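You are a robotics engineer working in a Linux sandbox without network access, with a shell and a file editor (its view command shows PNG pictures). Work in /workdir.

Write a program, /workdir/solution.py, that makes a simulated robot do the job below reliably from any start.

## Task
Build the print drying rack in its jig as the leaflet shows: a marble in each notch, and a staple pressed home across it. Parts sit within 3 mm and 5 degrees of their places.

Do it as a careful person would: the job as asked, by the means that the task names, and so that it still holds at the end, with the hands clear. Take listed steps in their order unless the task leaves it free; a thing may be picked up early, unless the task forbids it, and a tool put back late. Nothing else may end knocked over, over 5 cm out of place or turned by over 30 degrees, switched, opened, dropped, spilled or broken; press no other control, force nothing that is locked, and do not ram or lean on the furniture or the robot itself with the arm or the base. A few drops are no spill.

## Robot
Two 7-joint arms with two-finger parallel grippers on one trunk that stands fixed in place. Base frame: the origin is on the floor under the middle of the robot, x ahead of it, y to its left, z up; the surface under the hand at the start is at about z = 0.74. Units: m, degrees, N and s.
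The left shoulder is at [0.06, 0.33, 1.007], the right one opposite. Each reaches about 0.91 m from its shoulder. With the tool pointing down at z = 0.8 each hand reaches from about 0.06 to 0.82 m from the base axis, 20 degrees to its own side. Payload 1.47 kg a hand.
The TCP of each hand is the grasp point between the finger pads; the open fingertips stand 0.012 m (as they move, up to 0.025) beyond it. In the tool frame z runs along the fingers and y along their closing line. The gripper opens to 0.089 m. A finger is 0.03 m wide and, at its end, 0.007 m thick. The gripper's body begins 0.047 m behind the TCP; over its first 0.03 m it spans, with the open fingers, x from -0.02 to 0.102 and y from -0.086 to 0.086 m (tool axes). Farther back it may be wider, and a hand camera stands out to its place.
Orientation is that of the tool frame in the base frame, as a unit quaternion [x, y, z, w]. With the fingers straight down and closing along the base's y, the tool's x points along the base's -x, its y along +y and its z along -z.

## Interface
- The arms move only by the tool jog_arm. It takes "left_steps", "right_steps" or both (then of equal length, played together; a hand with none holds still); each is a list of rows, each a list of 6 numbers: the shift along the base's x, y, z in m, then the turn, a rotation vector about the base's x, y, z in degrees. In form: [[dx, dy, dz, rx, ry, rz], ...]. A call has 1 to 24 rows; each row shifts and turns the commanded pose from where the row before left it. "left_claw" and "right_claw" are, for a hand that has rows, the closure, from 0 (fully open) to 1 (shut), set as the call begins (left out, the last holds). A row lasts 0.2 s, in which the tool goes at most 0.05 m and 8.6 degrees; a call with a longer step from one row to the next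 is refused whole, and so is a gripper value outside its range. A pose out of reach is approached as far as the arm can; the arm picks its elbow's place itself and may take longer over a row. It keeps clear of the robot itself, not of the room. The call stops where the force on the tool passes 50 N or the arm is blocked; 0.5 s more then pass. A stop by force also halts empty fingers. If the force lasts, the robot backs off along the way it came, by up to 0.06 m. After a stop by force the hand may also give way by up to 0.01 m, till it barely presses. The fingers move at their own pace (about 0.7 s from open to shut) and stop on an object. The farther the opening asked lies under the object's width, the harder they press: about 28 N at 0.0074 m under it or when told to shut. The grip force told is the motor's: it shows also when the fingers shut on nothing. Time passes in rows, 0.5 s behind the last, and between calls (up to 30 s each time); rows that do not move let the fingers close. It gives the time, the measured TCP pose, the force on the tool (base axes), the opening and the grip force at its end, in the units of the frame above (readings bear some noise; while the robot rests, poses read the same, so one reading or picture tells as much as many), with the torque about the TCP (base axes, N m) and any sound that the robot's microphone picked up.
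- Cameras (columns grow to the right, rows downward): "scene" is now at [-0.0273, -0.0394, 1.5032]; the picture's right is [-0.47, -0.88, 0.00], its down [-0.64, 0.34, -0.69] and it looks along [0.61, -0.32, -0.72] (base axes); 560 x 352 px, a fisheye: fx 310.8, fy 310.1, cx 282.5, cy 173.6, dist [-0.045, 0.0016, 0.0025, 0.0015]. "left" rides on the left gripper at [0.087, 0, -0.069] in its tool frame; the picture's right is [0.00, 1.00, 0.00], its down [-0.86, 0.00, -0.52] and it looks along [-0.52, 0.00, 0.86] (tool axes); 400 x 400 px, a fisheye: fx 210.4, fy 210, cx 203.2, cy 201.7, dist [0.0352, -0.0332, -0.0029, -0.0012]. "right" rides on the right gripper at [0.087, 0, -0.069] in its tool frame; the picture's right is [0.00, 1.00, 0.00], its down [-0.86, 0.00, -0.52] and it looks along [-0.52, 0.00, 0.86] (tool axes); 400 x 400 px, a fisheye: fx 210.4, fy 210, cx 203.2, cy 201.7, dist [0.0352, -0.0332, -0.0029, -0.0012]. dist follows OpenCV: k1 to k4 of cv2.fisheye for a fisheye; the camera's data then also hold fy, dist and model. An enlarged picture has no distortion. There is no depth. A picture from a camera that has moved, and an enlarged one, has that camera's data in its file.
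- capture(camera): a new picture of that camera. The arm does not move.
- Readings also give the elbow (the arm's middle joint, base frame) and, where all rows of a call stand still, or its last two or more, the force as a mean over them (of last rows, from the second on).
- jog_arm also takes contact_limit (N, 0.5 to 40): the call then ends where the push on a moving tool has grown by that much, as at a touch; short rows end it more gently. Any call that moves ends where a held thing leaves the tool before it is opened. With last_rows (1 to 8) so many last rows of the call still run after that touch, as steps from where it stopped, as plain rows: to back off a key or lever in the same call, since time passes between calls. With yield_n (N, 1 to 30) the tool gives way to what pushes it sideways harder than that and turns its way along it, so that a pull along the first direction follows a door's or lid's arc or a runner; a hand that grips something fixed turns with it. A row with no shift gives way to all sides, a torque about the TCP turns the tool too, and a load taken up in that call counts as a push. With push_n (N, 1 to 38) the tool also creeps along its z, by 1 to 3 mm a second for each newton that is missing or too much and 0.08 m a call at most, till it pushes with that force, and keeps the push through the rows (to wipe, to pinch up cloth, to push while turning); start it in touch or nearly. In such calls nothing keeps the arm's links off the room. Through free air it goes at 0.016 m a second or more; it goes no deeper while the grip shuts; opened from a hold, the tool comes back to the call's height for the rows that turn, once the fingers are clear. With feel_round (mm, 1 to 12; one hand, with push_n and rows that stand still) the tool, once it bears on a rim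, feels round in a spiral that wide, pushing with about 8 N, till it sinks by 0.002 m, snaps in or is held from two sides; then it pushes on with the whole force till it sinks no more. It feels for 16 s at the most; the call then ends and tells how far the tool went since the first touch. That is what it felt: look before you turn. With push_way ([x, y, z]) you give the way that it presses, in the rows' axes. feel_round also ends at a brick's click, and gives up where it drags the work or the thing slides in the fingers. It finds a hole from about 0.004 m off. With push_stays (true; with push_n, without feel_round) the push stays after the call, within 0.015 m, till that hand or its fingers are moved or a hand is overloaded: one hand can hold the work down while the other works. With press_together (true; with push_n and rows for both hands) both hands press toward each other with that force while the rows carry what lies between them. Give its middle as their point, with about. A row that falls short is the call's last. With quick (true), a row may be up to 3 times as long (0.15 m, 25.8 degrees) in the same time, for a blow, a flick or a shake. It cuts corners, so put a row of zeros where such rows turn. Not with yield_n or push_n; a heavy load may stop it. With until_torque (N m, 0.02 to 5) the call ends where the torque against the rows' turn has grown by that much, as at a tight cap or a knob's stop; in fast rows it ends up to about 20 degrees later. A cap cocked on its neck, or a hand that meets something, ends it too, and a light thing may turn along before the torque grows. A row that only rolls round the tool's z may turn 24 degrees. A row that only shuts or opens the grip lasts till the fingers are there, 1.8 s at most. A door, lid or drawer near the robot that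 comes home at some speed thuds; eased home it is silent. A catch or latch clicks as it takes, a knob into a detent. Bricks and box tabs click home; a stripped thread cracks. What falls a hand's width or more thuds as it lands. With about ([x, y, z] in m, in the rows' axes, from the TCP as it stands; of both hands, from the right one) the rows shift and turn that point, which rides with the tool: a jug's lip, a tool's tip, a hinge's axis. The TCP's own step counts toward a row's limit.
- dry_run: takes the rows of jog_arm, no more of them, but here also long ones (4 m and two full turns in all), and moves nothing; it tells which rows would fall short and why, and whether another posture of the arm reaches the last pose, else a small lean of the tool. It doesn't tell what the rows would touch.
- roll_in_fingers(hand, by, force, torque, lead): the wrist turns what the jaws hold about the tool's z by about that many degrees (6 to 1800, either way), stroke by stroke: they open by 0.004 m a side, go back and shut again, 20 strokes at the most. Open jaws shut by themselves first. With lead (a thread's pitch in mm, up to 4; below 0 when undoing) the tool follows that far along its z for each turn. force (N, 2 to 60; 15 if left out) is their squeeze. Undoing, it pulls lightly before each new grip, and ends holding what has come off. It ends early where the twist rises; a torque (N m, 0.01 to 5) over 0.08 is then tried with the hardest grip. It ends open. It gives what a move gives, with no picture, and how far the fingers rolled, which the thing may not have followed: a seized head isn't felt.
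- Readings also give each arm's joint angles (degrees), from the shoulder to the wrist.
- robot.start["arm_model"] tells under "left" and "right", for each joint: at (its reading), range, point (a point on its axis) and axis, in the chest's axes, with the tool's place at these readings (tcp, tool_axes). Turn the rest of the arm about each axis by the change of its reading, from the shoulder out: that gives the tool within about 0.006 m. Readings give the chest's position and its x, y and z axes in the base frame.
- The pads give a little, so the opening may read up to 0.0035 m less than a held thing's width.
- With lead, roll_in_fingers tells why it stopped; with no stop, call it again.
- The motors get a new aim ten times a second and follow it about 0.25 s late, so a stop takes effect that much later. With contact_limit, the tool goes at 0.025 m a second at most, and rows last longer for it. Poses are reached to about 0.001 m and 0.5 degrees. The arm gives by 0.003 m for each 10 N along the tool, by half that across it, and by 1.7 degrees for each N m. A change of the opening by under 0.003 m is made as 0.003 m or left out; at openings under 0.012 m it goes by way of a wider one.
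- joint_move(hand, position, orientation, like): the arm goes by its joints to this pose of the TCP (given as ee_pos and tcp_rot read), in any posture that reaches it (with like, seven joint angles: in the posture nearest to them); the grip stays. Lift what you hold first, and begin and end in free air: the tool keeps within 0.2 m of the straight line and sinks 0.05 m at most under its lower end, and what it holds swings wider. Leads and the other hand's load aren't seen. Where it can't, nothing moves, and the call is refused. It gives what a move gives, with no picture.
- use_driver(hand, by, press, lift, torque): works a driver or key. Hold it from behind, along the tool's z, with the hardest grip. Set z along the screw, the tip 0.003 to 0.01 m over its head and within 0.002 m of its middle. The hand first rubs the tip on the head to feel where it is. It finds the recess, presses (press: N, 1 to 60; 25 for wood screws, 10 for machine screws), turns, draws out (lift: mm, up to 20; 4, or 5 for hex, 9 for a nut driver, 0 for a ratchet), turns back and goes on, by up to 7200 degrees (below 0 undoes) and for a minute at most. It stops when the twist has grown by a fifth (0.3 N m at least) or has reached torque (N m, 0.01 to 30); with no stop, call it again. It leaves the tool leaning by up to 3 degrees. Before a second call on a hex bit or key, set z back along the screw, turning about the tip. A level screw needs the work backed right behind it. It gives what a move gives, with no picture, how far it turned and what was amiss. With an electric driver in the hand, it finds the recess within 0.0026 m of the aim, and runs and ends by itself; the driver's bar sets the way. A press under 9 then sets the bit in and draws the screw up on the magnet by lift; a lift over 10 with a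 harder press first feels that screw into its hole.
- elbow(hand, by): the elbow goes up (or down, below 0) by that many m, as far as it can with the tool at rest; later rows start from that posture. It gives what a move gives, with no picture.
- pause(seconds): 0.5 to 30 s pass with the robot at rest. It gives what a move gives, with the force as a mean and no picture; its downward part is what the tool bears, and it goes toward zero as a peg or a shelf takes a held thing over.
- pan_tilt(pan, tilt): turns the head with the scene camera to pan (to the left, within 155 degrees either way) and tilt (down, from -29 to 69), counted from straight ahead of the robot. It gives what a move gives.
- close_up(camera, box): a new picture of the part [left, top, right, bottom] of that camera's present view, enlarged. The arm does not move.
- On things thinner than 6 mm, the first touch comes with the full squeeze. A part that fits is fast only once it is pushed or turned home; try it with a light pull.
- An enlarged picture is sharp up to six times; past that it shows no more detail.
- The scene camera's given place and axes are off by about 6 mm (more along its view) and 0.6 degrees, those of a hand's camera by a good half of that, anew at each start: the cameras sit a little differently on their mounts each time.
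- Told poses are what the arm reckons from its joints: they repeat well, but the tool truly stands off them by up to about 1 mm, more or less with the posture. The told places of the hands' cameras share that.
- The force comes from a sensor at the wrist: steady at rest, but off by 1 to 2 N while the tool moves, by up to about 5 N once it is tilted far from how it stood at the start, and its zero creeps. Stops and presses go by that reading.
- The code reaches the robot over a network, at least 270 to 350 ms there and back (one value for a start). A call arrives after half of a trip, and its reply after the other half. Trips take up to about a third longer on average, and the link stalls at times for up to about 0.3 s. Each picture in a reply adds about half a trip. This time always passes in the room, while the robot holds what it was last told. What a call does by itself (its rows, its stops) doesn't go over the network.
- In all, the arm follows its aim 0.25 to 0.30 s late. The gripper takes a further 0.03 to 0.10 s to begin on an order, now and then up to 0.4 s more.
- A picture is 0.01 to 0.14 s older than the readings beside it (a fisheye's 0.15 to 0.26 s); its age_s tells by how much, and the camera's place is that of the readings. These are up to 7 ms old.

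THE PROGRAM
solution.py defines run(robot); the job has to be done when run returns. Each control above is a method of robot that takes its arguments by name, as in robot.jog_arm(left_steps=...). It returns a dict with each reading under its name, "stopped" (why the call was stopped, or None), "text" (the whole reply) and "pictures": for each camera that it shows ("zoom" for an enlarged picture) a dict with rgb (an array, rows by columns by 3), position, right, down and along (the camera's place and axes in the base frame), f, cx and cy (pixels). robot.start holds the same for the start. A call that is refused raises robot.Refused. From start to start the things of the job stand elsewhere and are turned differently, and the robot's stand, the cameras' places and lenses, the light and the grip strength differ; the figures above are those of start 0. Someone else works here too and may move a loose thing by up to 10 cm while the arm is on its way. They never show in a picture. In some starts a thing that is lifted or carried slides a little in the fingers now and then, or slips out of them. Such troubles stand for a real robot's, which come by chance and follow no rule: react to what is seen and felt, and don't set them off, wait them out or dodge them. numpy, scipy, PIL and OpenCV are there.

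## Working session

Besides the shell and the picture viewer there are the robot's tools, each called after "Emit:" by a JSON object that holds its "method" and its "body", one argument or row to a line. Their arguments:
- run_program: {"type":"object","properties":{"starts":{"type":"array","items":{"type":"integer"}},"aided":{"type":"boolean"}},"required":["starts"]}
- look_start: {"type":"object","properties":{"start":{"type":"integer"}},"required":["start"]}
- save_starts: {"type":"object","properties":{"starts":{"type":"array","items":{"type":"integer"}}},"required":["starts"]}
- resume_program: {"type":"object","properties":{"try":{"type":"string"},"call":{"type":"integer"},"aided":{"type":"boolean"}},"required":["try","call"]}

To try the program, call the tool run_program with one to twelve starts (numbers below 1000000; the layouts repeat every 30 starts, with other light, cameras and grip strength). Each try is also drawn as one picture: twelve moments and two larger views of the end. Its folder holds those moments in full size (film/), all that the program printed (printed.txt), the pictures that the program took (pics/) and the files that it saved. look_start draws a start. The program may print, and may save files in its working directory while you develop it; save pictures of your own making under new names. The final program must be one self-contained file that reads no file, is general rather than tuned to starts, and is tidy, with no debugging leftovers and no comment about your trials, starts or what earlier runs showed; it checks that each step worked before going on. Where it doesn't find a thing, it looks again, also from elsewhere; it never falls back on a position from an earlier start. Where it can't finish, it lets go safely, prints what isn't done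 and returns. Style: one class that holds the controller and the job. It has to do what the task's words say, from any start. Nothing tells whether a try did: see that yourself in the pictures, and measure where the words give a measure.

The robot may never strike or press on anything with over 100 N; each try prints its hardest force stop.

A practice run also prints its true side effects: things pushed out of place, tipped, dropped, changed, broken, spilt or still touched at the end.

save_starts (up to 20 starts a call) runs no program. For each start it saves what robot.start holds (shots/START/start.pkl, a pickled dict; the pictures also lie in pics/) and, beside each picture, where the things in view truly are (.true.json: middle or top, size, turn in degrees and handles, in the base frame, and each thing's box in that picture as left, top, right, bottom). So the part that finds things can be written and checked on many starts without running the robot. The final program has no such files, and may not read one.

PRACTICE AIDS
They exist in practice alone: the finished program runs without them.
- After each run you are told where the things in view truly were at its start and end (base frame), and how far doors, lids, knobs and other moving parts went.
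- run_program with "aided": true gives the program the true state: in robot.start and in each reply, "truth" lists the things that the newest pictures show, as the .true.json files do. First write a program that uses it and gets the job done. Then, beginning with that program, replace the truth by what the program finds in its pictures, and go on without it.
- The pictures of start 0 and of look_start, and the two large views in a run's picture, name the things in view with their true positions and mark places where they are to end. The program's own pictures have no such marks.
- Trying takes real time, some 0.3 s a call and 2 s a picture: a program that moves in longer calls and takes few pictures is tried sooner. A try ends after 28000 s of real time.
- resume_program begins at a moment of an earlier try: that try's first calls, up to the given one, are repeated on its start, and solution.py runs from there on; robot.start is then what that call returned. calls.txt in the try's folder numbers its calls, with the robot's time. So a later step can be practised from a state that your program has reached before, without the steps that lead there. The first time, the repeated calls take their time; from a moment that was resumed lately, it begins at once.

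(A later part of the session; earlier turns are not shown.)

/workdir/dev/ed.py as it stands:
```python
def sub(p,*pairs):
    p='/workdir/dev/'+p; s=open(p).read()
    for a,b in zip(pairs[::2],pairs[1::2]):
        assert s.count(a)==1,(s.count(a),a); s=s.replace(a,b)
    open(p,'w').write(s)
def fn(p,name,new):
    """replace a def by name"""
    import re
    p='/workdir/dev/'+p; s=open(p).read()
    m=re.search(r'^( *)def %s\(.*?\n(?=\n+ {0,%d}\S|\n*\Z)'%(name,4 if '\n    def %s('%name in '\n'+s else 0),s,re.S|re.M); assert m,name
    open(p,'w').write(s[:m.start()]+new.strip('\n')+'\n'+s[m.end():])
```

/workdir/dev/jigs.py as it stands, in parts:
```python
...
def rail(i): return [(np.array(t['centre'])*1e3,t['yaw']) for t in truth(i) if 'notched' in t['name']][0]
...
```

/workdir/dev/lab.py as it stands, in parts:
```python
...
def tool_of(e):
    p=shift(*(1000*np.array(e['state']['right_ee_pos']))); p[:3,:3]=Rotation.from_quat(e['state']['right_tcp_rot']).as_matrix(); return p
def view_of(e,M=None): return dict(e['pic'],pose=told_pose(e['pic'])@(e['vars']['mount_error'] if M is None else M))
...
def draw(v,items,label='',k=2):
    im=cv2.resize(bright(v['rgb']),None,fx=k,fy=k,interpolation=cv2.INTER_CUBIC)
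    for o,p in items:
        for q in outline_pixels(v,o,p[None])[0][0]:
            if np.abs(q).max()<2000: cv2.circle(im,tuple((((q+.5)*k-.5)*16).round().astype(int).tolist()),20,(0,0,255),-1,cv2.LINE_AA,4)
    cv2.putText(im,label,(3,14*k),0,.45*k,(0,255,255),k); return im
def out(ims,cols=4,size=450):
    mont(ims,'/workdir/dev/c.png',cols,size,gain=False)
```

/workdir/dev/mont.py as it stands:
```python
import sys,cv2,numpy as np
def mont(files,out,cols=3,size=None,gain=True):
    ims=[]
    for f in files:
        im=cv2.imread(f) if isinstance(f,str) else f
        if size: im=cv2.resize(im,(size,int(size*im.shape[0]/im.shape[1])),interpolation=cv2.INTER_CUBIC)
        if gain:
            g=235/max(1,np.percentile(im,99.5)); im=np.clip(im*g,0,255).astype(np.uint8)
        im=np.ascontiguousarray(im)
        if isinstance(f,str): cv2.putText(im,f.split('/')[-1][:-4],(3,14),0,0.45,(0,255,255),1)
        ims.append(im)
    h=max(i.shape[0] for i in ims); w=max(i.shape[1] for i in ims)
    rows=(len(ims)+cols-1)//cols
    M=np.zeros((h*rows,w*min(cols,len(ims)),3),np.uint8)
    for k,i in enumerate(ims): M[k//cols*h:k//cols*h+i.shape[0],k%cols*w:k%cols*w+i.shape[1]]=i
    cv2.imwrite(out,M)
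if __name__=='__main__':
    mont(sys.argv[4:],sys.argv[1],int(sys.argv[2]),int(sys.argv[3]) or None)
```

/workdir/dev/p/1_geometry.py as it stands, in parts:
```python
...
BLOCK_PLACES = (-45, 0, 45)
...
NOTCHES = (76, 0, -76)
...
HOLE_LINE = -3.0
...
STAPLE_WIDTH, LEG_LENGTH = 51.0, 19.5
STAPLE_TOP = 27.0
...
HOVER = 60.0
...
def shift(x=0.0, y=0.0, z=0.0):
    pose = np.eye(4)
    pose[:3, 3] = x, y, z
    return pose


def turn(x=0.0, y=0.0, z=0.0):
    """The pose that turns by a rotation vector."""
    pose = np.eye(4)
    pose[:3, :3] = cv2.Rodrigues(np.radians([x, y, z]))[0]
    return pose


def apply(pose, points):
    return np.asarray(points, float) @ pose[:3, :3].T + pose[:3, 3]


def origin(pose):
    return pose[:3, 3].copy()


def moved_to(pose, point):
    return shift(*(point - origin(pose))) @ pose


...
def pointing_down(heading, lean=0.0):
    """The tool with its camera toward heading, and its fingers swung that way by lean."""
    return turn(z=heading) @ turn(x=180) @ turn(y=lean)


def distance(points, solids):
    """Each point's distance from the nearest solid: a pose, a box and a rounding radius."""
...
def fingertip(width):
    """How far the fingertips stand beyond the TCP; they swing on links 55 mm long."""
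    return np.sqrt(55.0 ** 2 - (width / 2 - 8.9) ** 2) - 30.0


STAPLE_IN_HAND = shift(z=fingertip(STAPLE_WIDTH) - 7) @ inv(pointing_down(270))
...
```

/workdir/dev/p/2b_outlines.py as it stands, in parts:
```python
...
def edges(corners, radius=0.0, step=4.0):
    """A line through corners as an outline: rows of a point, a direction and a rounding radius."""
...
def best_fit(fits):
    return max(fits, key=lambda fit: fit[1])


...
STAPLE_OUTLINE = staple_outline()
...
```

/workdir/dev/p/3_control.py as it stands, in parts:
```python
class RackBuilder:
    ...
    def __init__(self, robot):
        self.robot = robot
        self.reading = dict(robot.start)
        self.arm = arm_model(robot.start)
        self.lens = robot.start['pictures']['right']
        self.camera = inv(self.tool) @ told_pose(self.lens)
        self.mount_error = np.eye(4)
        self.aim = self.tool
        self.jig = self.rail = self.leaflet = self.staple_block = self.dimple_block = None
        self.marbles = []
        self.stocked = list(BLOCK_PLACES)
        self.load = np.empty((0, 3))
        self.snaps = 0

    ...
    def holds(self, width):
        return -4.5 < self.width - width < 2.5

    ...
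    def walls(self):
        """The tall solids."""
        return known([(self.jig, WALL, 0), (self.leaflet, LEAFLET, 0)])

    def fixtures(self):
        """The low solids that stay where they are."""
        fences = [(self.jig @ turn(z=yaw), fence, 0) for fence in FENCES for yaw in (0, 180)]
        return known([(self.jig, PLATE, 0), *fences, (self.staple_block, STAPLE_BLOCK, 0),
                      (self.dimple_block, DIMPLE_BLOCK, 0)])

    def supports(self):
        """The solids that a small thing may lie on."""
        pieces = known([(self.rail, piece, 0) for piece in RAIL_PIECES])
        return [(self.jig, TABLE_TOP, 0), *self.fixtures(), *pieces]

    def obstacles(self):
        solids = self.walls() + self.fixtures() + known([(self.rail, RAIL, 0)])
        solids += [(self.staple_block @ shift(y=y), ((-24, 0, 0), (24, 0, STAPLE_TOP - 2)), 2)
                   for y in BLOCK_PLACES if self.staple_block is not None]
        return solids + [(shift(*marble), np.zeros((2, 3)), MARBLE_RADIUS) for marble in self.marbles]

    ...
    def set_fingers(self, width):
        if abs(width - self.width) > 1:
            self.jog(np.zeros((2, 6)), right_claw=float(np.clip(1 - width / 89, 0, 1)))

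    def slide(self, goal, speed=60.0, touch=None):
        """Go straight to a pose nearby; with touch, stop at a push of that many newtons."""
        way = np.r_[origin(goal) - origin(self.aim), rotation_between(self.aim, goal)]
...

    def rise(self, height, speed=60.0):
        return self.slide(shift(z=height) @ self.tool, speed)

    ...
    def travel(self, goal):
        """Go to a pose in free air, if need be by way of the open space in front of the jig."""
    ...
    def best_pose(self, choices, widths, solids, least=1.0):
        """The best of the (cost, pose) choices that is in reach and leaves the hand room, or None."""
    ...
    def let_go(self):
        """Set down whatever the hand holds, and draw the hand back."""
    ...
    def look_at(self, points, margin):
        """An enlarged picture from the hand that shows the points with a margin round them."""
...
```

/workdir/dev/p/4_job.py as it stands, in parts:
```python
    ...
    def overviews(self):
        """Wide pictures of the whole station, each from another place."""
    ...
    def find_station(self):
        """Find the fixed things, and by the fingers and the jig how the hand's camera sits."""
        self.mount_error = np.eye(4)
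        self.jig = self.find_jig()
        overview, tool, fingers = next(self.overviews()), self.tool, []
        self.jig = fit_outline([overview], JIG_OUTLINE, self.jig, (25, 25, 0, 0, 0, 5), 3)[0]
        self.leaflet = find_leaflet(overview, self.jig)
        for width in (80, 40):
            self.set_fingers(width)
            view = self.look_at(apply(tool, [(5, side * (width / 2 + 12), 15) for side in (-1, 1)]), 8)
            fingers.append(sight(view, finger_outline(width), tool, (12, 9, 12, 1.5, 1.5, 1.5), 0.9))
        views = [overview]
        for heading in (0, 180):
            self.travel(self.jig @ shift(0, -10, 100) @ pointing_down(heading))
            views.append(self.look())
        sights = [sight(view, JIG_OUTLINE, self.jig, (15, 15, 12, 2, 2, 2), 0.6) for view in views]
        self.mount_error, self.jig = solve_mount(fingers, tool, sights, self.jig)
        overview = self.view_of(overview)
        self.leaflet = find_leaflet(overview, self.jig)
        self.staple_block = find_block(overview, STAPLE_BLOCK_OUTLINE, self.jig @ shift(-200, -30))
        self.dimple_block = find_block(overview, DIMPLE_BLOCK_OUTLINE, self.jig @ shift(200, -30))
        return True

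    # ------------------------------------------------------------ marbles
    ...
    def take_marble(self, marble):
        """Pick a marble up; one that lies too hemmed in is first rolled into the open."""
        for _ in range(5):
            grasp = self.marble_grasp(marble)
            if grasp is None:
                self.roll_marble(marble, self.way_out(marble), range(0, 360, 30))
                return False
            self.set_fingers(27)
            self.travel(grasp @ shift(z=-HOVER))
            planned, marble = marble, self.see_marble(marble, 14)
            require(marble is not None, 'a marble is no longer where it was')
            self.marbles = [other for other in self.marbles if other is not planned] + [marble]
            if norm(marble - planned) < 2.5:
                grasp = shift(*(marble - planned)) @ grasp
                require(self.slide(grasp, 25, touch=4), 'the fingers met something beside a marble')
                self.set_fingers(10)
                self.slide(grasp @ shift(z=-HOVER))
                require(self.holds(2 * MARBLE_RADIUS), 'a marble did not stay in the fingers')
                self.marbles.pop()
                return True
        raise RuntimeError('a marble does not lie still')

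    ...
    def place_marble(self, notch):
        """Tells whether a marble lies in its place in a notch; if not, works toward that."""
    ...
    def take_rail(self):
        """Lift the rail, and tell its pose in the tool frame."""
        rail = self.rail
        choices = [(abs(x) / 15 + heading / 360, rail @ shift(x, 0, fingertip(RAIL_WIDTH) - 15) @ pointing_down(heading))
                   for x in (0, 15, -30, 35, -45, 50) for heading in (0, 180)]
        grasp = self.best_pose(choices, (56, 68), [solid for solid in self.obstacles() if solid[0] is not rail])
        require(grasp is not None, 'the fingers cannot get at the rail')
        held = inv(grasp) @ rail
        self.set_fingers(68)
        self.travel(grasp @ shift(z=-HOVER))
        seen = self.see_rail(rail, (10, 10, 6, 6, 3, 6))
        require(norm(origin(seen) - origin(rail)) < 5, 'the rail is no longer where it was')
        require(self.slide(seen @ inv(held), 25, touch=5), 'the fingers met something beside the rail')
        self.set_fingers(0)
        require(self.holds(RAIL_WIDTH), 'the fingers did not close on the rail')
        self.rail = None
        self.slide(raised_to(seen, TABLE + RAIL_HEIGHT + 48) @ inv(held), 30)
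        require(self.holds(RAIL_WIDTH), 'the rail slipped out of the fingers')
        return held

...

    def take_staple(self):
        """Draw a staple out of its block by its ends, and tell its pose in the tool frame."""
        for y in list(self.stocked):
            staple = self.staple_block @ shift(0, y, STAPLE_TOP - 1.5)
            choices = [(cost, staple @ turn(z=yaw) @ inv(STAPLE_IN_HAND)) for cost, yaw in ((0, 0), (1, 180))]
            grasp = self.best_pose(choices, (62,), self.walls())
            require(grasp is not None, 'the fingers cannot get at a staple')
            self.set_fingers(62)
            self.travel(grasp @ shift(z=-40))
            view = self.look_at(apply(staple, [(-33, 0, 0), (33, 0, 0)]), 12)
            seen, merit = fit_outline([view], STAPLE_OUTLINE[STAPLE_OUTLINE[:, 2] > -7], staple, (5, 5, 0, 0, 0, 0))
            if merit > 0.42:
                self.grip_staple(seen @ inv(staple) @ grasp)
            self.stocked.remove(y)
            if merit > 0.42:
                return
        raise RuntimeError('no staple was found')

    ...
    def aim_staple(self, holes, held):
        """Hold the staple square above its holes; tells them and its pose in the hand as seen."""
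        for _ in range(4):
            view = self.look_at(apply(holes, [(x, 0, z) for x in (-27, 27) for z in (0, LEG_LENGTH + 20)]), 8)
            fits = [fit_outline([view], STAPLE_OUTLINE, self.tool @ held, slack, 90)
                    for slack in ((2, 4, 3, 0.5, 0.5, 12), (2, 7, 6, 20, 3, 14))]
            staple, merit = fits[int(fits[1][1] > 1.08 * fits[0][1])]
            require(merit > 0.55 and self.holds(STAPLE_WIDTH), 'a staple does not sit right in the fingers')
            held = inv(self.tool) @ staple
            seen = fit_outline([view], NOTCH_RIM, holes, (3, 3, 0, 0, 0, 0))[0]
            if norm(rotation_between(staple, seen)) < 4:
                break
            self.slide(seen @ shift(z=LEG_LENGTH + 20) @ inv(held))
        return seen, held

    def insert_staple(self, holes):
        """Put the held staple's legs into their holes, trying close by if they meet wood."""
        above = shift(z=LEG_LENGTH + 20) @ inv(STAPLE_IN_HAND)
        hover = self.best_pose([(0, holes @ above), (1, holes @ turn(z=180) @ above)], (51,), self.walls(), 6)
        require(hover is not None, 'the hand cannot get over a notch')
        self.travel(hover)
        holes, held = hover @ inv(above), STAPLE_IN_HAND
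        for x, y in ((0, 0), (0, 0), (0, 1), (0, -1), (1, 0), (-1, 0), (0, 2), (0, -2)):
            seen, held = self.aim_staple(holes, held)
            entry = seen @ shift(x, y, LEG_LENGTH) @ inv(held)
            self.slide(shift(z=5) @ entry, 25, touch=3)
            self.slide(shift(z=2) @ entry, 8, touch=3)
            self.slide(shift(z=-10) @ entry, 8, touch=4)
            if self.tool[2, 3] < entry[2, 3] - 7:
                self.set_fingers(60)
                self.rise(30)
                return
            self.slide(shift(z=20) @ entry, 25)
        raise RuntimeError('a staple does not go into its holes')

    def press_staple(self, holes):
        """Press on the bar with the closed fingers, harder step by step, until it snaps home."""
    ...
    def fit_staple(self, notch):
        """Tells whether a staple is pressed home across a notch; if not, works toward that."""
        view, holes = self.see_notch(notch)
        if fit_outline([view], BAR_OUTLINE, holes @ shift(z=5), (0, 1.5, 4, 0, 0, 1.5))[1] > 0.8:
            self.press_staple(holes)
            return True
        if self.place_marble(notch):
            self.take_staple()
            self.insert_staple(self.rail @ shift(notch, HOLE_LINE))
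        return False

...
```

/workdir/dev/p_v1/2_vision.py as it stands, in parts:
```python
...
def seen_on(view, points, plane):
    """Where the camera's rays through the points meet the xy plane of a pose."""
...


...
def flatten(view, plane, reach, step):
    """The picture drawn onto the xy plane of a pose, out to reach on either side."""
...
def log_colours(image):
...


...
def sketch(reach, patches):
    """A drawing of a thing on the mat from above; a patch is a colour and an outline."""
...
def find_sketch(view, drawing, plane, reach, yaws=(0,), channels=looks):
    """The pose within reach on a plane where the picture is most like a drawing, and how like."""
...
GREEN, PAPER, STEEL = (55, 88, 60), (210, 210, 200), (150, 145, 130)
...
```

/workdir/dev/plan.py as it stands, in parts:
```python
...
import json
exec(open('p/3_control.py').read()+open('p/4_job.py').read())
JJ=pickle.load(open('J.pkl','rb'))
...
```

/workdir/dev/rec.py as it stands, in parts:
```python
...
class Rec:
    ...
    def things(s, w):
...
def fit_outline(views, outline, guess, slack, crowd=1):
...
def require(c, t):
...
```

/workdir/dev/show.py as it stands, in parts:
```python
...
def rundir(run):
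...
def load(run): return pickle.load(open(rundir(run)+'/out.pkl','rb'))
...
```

```bash
cd /workdir/dev && rm -rf p_v1; cp -r p p_v1; python - <<'E'
from ed import *
J='p/4_job.py'
sub('p/3_control.py',"        self.stocked = list(BLOCK_PLACES)\n","        self.stocked, self.fitted, self.stray = [], [], None\n",
"""        solids += [(self.staple_block @ shift(y=y), ((-24, 0, 0), (24, 0, STAPLE_TOP - 2)), 2)
                   for y in BLOCK_PLACES if self.staple_block is not None]
""","""        solids += [(staple, ((-24, 0, -9), (24, 0, 0)), 1.5) for staple in self.stocked + self.fitted]
""","    def rise(",'''    def approach(self, grasp, thing):
        """Bring the open fingers round a thing."""
        self.slide(grasp, 25, touch=4)
        require(norm(origin(self.tool) - origin(grasp)) < 3, f'the fingers met something beside {thing}')

    def rise(''')
sub(J,"require(self.slide(grasp, 25, touch=4), 'the fingers met something beside a marble')","self.approach(grasp @ shift(z=1), 'a marble')",
"require(self.slide(seen @ inv(held), 25, touch=5), 'the fingers met something beside the rail')","self.approach(seen @ inv(held), 'the rail')",
"""self.jig @ shift(200, -30))
""","""self.jig @ shift(200, -30))
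        self.stocked = [self.staple_block @ shift(0, y, STAPLE_TOP - 1.5) for y in BLOCK_PLACES]
""","((2, 4, 3, 0.5, 0.5, 12), (2, 7, 6, 20, 3, 14))","((2, 4, 3, 0.5, 0.5, 24), (2, 7, 6, 20, 3, 24))",
"""        if self.place_marble(notch):
            self.take_staple()
            self.insert_staple(self.rail @ shift(notch, HOLE_LINE))
""","""        astray = len(self.stocked + self.fitted) < len(NOTCHES)
        if astray or self.place_marble(notch):
            held = self.take_stray_staple() if astray else self.take_staple()
            try:
                self.insert_staple(self.rail @ shift(notch, HOLE_LINE), held)
            except RuntimeError:
                self.travel(moved_to(self.tool, apply(self.jig, (0, -120, 80))))
                raise
""","""            self.press_staple(holes)
""","""            self.press_staple(holes)
            self.fitted.append(holes @ shift(z=1.5))
""","def insert_staple(self, holes):","def insert_staple(self, holes, held):","above = shift(z=LEG_LENGTH + 20) @ inv(STAPLE_IN_HAND)","above = shift(z=LEG_LENGTH + 20) @ inv(held)","holes, held = hover @ inv(above), STAPLE_IN_HAND","holes = hover @ inv(above)")
fn(J,'take_staple','''
    def see_staple(self, guess):
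        """The pose of a staple that lies loose near a guess, seen from two sides, or None."""
        views, middle = [], apply(guess, (0, 0, -6))
        for heading in (0, 180, 270, 90):
            pose = moved_to(self.jig, middle) @ pointing_down(heading) @ shift(-30, 0, -85)
            if len(views) < 2 and self.best_pose([(0, pose)], (62,), self.obstacles(), 8) is not None:
                self.set_fingers(62)
                self.travel(pose)
                views.append(self.look_at(middle, 50))
        require(views, 'the camera cannot get near a stray staple')
        staple, merit = best_fit(fit_outline(views, STAPLE_OUTLINE, guess, slack, 12)
                                 for slack in ((15, 22, 15, 5, 12, 5), (15, 22, 18, 130, 25, 35)))
        return staple if merit > 0.5 and distance(origin(staple), self.staples()) > 3 else None

    def find_stray_staple(self, expected=None):
        for view in self.overviews():
            for guess in wire_shapes(view, self.jig, self.stocked + self.fitted):
                staple = self.see_staple(guess)
                if staple is not None:
                    return staple
        raise RuntimeError('a staple is lost')

    def upright_grasp(self, staple, solids):
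        """A grasp of a staple's ends with its legs pointing along the fingers, or None."""
        choices = [(abs(tilt) + yaw / 180, staple @ turn(z=yaw) @ turn(x=tilt) @ inv(STAPLE_IN_HAND))
                   for yaw in (0, 180) for tilt in (0, -10, 10)]
        return self.best_pose(choices, (51, 60), solids)

    def hang_staple(self, staple):
        """Lay a fallen staple across the dimple block, so that its legs swing down beside it."""
        bar = staple[:3, 0]
        slope = np.degrees(np.arcsin(bar[2])) if abs(bar[2]) > 0.08 else 0
        along = shift(*apply(staple, (0, 0, -8))) @ turn(z=np.degrees(np.arctan2(bar[1], bar[0]))) @ turn(y=-slope)
        choices = [(abs(lean) / 3 + abs(x) / 2, along @ pointing_down(heading, lean) @ shift(x, 0, -1 - fingertip(51)))
                   for heading in (90, 270) for lean in range(-40, 41, 10) for x in range(-16, 17, 4)]
        grasp = self.best_pose(choices, (51, 56), self.walls() + self.supports() + self.staples(), 0.8)
        require(grasp is not None, 'the fingers cannot get at a fallen staple')
        self.set_fingers(56)
        self.travel(grasp @ shift(z=-HOVER))
        self.approach(grasp @ shift(z=-1), 'a fallen staple')
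        self.slide(grasp @ shift(z=6), 5, touch=3)
        self.slide(self.tool @ shift(z=1.5))
        self.set_fingers(38)
        held = inv(self.tool) @ staple
        self.slide(grasp @ shift(z=-HOVER), 25)
        require(self.holds(STAPLE_WIDTH), 'a fallen staple did not stay in the fingers')
        rest = self.dimple_block @ shift(0, -55, 17)
        poses = [rest @ turn(x=-angle) @ turn(z=yaw) @ inv(held) for angle in range(50, 111, 10) for yaw in (0, 180)]
        goal = self.best_pose([(20 * abs(pose[2, 0]), pose) for pose in poses], (58,), self.walls() + self.supports())
        require(goal is not None, 'the hand cannot get to the dimple block')
        self.travel(shift(z=40) @ goal)
        self.slide(goal, 15, touch=2)
        self.set_fingers(58)
        self.rise(50)
        return self.see_staple(rest @ turn(x=-40))

    def take_stray_staple(self):
        """Pick up a staple that fell, and tell its pose in the tool frame."""
        staple = self.find_stray_staple()
        solids = self.walls() + self.supports() + self.staples()
        if self.upright_grasp(staple, solids) is None:
            staple = self.hang_staple(staple)
            require(staple is not None, 'a staple did not stay on the dimple block')
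        grasp = self.upright_grasp(staple, solids)
        require(grasp is not None, 'the fingers cannot get at a staple')
        self.set_fingers(60)
        self.travel(grasp @ shift(z=-HOVER))
        return self.grip_staple(grasp, staple)

    def take_staple(self):
        """Draw the next staple out of its block, and tell its pose in the tool frame."""
        staple = self.stocked[0]
        grasp = self.upright_grasp(staple, self.walls())
        require(grasp is not None, 'the fingers cannot get at a staple')
        self.set_fingers(62)
        self.travel(grasp @ shift(z=-40))
        view = self.look_at(apply(staple, [(-33, 0, 0), (33, 0, 0)]), 12)
        seen, merit = fit_outline([view], STAPLE_OUTLINE[STAPLE_OUTLINE[:, 2] > -7], staple, (5, 5, 0, 0, 0, 0))
        if merit < 0.42:
            self.stocked.pop(0)
            raise RuntimeError('a staple is no longer in its block')
        held = self.grip_staple(seen @ inv(staple) @ grasp, seen)
        self.stocked.pop(0)
        return held
''')
fn(J,'grip_staple','''
    def grip_staple(self, grasp, staple):
        self.approach(grasp, 'a staple')
        self.set_fingers(35)
        self.slide(shift(z=20) @ grasp, 20)
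        self.slide(shift(z=45) @ grasp)
        require(self.holds(STAPLE_WIDTH), 'a staple did not stay in the fingers')
        return inv(grasp) @ staple
''')
sub('p/3_control.py',"""        solids += [(staple, ((-24, 0, -9), (24, 0, 0)), 1.5) for staple in self.stocked + self.fitted]
""","","""    def obstacles(self):
        solids = self.walls() + self.fixtures() +""",'''    def staples(self):
        """The staples that stand in their block or in the rail."""
        return [(staple, ((-24, 0, -9), (24, 0, 0)), 1.5) for staple in self.stocked + self.fitted]

    def obstacles(self):
        solids = self.walls() + self.fixtures() + self.staples() +''',"self.stocked, self.fitted, self.stray = [], [], None","self.stocked, self.fitted = [], []")
E
cat > e7.py <<'E'

class Aided(RackBuilder):
    def stray_truth(s):
        L=[x for x in s.robot.things('staple') if distance(x[0],s.staples())>4]
        return L[0] if L else None
    def find_stray_staple(s):
        x=None
        for k,view in zip(range(7),s.overviews()):
            x=s.stray_truth() or x
            if x is not None: s.look_at(x[0]+s.rng.uniform(-25,25,3)*(1,1,0),60); break
        print('STRAY',None if x is None else (apply(inv(s.jig),x[0]),x[1],x[2])); assert x is not None
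        for yaw in (0,180):
            st=s.see_staple(shift(x[0][0],x[0][1],758)@turn(z=x[1]+yaw)@turn(x=90)@shift(z=9))
            if st is not None: print('SEEN',apply(st,(0,0,-9))-x[0],np.degrees(np.arccos(st[2,2]))); return st
        require(0,'not seen')
    def build(s):
        for k,v in VARS.items(): setattr(s,k,np.array(v))
        s.marbles=[]; s.rng=rng=np.random.default_rng(SEED); s.set_fingers(62)
        s.stocked=[s.staple_block@shift(0,y,STAPLE_TOP-1.5) for y in BLOCK_PLACES]; held=None
        for i in range(DROPS):
            if held is None:
                if not s.stocked: break
                s.take_staple()
            f=rng.uniform(0,1); p=(1-f)*np.array([-200,rng.choice([-85,-40,5]),87])+f*np.array([rng.choice(NOTCHES),-3,90])
            s.travel(s.jig@shift(*p)@pointing_down(270+rng.uniform(-30,30))); s.set_fingers(62); print('DROP',p); held=None
            for k in range(2):
                try: held=s.take_stray_staple(); break
                except RuntimeError: s.let_go()
            if held is None:
                next(s.overviews()); x=s.stray_truth(); print('SETBACK GAVE UP')
                if x: s.fitted.append(shift(*x[0])@turn(z=x[1]))
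            else:
                H=s.rail@shift(0,HOLE_LINE)
                if (inv(s.jig)@H@inv(held))[1,0]>0: H=H@turn(z=180)
                s.travel(H@shift(z=LEG_LENGTH+20)@inv(held))
                try: s.aim_staple(H,held); print('SETBACK ok')
                except RuntimeError: pass
E
cat > mkdrop.py <<'E'
from lab import *
r,seed,n=sys.argv[1:4]; L=load(r); e=next(e for e in L if e['name'].startswith('fit_staple'))
open('vars.py','w').write('\nVARS=%r\nSEED=%s\nDROPS=%s\n'%({k:v.tolist() for k,v in e['vars'].items()},seed,n)); print(rundir(r),e['n'])
os.system('bash mk.sh dev/vars.py dev/e7.py dev/rec.py')
E
python mkdrop.py 20/43 1 8; sed -n '150,154p' ../runs/020_start43/calls.txt | cut -c1-80
```

```text
/workdir/runs/020_start43 144
150 269.5 s jog_arm
151 271.1 s jog_arm
152 273.4 s jog_arm
153 275.0 s jog_arm
154 282.5 s joint_move
```

Emit:
{"method": "resume_program", "body": {
  "try": "020_start43",
  "call": 144,
  "aided": true
}}

```text
start 43: the program ran to its end; ended at 570 s after 129 calls; force stops 0; side effects: none; picture: runs/021_start43/film.png
truly, at the start (base frame, m): notched rail middle [0.366, -0.233, 0.753], turned -89.0 degrees; blue marble middle [0.575, -0.479, 0.75], turned -140.0 degrees; blue marble middle [0.523, -0.165, 0.759], turned 7.0 degrees; blue marble middle [0.517, -0.283, 0.759], turned 128.0 degrees; wire staple middle [0.45, -0.005, 0.757], turned -90.0 degrees; wire staple middle [0.495, -0.005, 0.757], turned -90.0 degrees; wire staple middle [0.54, -0.005, 0.757], turned -90.0 degrees; blue bundle middle [0.515, 0.105, 0.748], turned 0.0 degrees; white sample box right front ear middle [0.428, 0.187, 0.741], turned to -0.0 degrees (shut 90.0, open 0.0); white sample box right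 side middle [0.515, 0.187, 0.741], turned to 0.0 degrees (shut 90.0, open 0.0); white sample box right back ear middle [0.603, 0.187, 0.741], turned to 0.0 degrees (shut 90.0, open 0.0); white sample box front wall middle [0.427, 0.34, 0.741], turned to -0.0 degrees (shut 90.0, open 0.0); white sample box right lid wing middle [0.69, 0.199, 0.741], turned to 0.0 degrees (shut 90.0, open 0.0); white sample box wall top middle [0.397, 0.34, 0.741], turned to -0.0 degrees (shut 90.0, open 0.0); white sample box middle [0.515, 0.34, 0.741], turned -90.0 degrees; white sample box inner wall middle [0.368, 0.34, 0.741], turned to -0.0 degrees (shut 90.0, open 0.0)
truly, at the end (base frame, m): notched rail middle [0.535, -0.204, 0.762], turned -90.0 degrees; blue marble middle [0.533, -0.125, 0.763], turned 37.0 degrees; blue marble middle [0.533, -0.278, 0.763], turned 11.0 degrees; blue marble middle [0.534, -0.202, 0.763], turned 164.0 degrees; wire staple middle [0.566, -0.057, 0.746], turned -25.0 degrees; wire staple middle [0.434, -0.393, 0.749], turned 90.0 degrees; wire staple middle [0.526, -0.054, 0.748], turned -7.0 degrees; drying rack leaflet middle [0.768, -0.228, 0.873], turned -94.0 degrees; white sample box inner wall middle [0.368, 0.34, 0.741], turned to -0.0 degrees (shut 90.0, open 0.0); white sample box wall top middle [0.397, 0.34, 0.741], turned to -0.0 degrees (shut 90.0, open 0.0); white sample box front wall middle [0.427, 0.34, 0.741], turned to -0.0 degrees (shut 90.0, open 0.0); white sample box right front ear middle [0.428, 0.187, 0.741], turned to -0.0 degrees (shut 90.0, open 0.0); white sample box middle [0.515, 0.34, 0.741], turned -90.0 degrees; white sample box right side middle [0.515, 0.187, 0.741], turned to 0.0 degrees (shut 90.0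, open 0.0); blue bundle middle [0.515, 0.105, 0.748], turned 0.0 degrees; white sample box left front ear middle [0.428, 0.493, 0.741], turned to -0.0 degrees (shut 90.0, open 0.0)
truly, parts that move: white sample box right front ear turns from 90 (shut) to 0 (open) degrees: -0 at the start, -0 to -0 on the way, -0 at the end; white sample box right side turns from 90 (shut) to 0 (open) degrees: 0 at the start, 0 to 0 on the way, 0 at the end; white sample box right back ear turns from 90 (shut) to 0 (open) degrees: 0 at the start, 0 to 0 on the way, 0 at the end; white sample box front wall turns from 90 (shut) to 0 (open) degrees: -0 at the start, -0 to -0 on the way, -0 at the end; white sample box right lid wing turns from 90 (shut) to 0 (open) degrees: 0 at the start, 0 to 0 on the way, 0 at the end; white sample box wall top turns from 90 (shut) to 0 (open) degrees: -0 at the start, -0 to -0 on the way, -0 at the end; white sample box inner wall turns from 90 (shut) to 0 (open) degrees: -0 at the start, -0 to -0 on the way, -0 at the end; white sample box left front ear turns from 90 (shut) to 0 (open) degrees: -0 at the start, -0 to -0 on the way, -0 at the end
127;569.2;the fingers cannot get at a fallen staple;a fallen staple did not stay in the fingers;GAVE UP;the fingers cannot get at a fallen staple;the fingers cannot get at a staple;GAVE UP;a fallen staple did not stay in the fingers;a fallen staple did not stay in the fingers;GAVE UP
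```

```bash
cd /workdir/dev; grep -E "DROP|STRAY|SEEN|SETBACK|FIT see_staple|FIT aim_staple 144|Error|heard" ../runs/021_*/log.txt | sed -e 's/  */ /g' -e 's/\(FIT see_staple 144 [-0-9.]*\).*/\1/' -e 's/ at .*//' -e 's/FIT//' -e 's/_staple 144//' | cut -c1-90 | tr '\n' ';' | sed 's/DROP/\nDROP/g'
```

```text
DROP [-136.5 0.9 88.5];STRAY (array([-147.9, 30.3, 5.1]), -24.0, 119);SEEN [-26.1 -23. -10.9] 43.22086143228274;SETBACK the fingers cannot get;STRAY (array([-147.9, 30.3, 5.1]), -24.0, 119);SEEN [-17.1 -6.8 25.4] 40.03109989431873;SETBACK a fallen staple did not stay in the fingers;SETBACK GAVE UP;
DROP [-196.6 4.8 87.1];STRAY (array([-192.9, -12.7, 18.1]), -76.0, 90);SEEN [-0.2 -0.4 -0.8] 89.647975236677;SETBACK the fingers cannot get;STRAY (array([-192.9, -12.7, 18.1]), -76.0, 90);SEEN [ 0.1 -0.5 0.2] 89.59826147264462;SETBACK the fingers cannot get;SETBACK GAVE UP;
DROP [-143.8 -32.5 87.6];STRAY (array([-150.9, -8.7, 7.1]), -7.0, 137);SEEN [ 4.2 -2.7 38.5] 152.1216843847083;SETBACK a fallen staple did not stay in the fingers;STRAY (array([-150.9, -8.7, 7.1]), -7.0, 137);SEEN [ 3.4 -3.7 35.6] 155.83537778979715;SETBACK a fallen staple did not stay in the fingers;SETBACK GAVE UP;
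```

```bash
cd /workdir/dev && cat > vs.py <<'E'
from lab import *
L=load(sys.argv[1]); ims=[]
for i,e in enumerate(L):
    F=[f for f in e.get('fits',[]) if 'see_staple' in e['name']]
    if F:
        f=max(F,key=lambda f:f[3]); ims+=[draw(view_of(x),[(f[1],f[2])],f'{i} '+' '.join('%.2f'%f[3] for f in F)) for x in L[i-1:i+1]][:int(sys.argv[2])]
print(len(ims)); out(ims[:21],7,270)
E
python vs.py 21/43 1
```

```text
7
```

View /workdir/dev/c.png

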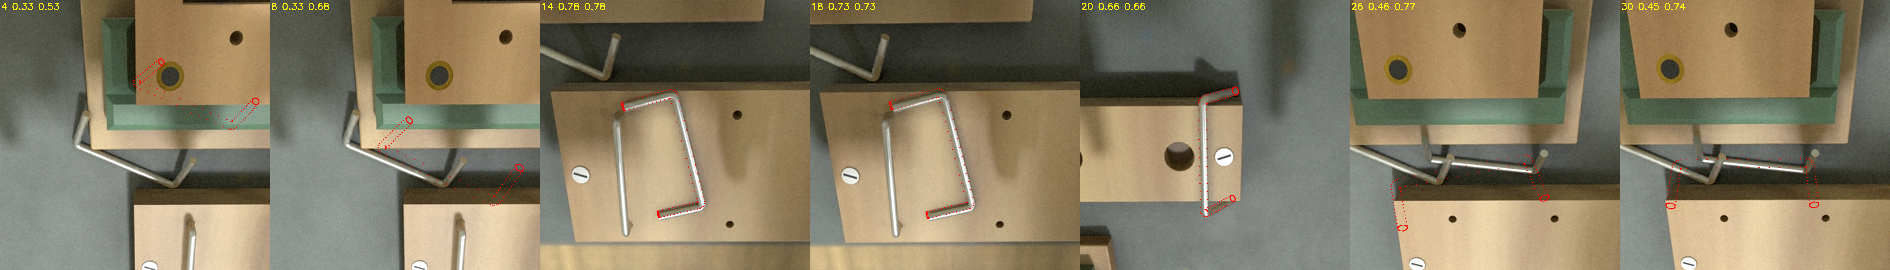

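```bash
cd /workdir/dev && cat > t21.py <<'E'
from lab import *
def thin_things(view, point):
    size = int(9 * view['f'] / norm(origin(view['pose']) - point)) | 1
    return dict(view, rgb=view['rgb'].astype(np.float32) - cv2.medianBlur(view['rgb'], size))
WIRE=np.vstack([edges([(-24,0,-LEG_LENGTH),(-24,0,0),(24,0,0),(24,0,-LEG_LENGTH)],r,2.5) for r in (-1.5,1.5)])
def thinness(image):
    return np.sqrt(norm(log_colours(image)-log_colours(cv2.medianBlur(image,5)),axis=2)+.01)
WS=sketch((34,18),[(STEEL,[(-25.5,10),(-25.5,-11),(25.5,-11),(25.5,10),(22.5,10),(22.5,-8),(-22.5,-8),(-22.5,10)])])
ims=[]
for r in sys.argv[1:]:
  L=load(r)
  for i,e in enumerate(L):
    F=[f for f in e.get('fits',[]) if 'see_staple' in e['name']]
    if F:
        mid=apply(tool_of(e),(30,0,85)); x=min(things(e,'staple'),key=lambda x:norm(x[0]-mid)); V=[view_of(a) for a in L[i-1:i+1]]; s=f'{i} {x[2]}'
        for name,VV in (('raw',V),('thin',[thin_things(v,mid) for v in V])):
          for yaw,off in ((0,0),(180,0),(90,25)):
            g=shift(x[0][0]+3,x[0][1]-4+off,758)@turn(z=x[1]+yaw+6)@turn(x=90)@shift(z=9); t=time.time()
            p,m=fit_outline(VV,WIRE,g,(15,22,18,130,25,35),12); s+=f' | {name} {m:.2f} {norm(apply(p,(0,0,-9))-x[0]):.0f}'
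        print(s,round(time.time()-t,1))
    if 'dist' in e['pic'] and i+1<len(L):
        v=view_of(e); J=e['vars']['jig']; im=thinness(flatten(v,J@shift(z=18),(260,160),2)); 
        p,sc=find_sketch(v,WS,J@shift(z=18),(260,160),range(0,360,6),thinness); print('   sketch',round(sc,2),min(norm(seen_on(v,c,J@shift(z=18))-origin(p)) for c,_,_ in things(e,'staple')).round(),apply(inv(J),origin(p)))
        ims.append(cv2.resize(cv2.cvtColor(np.clip(im*300,0,255).astype('u1'),8),None,fx=2,fy=2))
cv2.imwrite('c.png',np.hstack(ims[::3][:3]))
E
python t21.py 21/43
```

```text
   sketch 0.62 12.0 [-204.  -50.   18.]
4 119 | raw 0.88 10 | raw 0.88 3 | raw 1.06 42 | thin 0.80 23 | thin 0.87 2 | thin 1.03 42 1.4
   sketch 0.62 9.0 [-204.   -2.   18.]
8 119 | raw 0.80 12 | raw 0.86 3 | raw 1.07 42 | thin 0.86 23 | thin 0.85 3 | thin 1.05 41 1.5
   sketch 0.59 9.0 [-204.   -2.   18.]
   sketch 0.52 135.0 [-38. -60.  18.]
14 90 | raw 1.00 1 | raw 0.95 25 | raw 0.68 36 | thin 1.00 1 | thin 0.99 20 | thin 0.63 36 2.4
   sketch 0.53 267.0 [118.6  -37.81  18.  ]
18 90 | raw 1.03 1 | raw 1.05 23 | raw 0.63 34 | thin 1.03 1 | thin 1.03 28 | thin 0.64 37 1.4
20 40 | raw 0.96 1 | raw 0.96 1 | raw 0.85 29 | thin 0.97 2 | thin 0.96 2 | thin 0.74 29 1.3
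   sketch 0.54 9.0 [-204.   -2.   18.]
   sketch 0.51 74.0 [-152.  -84.   18.]
26 137 | raw 1.09 22 | raw 0.99 28 | raw 0.40 30 | thin 1.08 22 | thin 1.04 22 | thin 0.39 30 1.5
   sketch 0.53 26.0 [-170.  -18.   18.]
30 137 | raw 1.09 22 | raw 0.95 27 | raw 0.40 31 | thin 1.11 22 | thin 0.93 25 | thin 0.39 31 2.3
```

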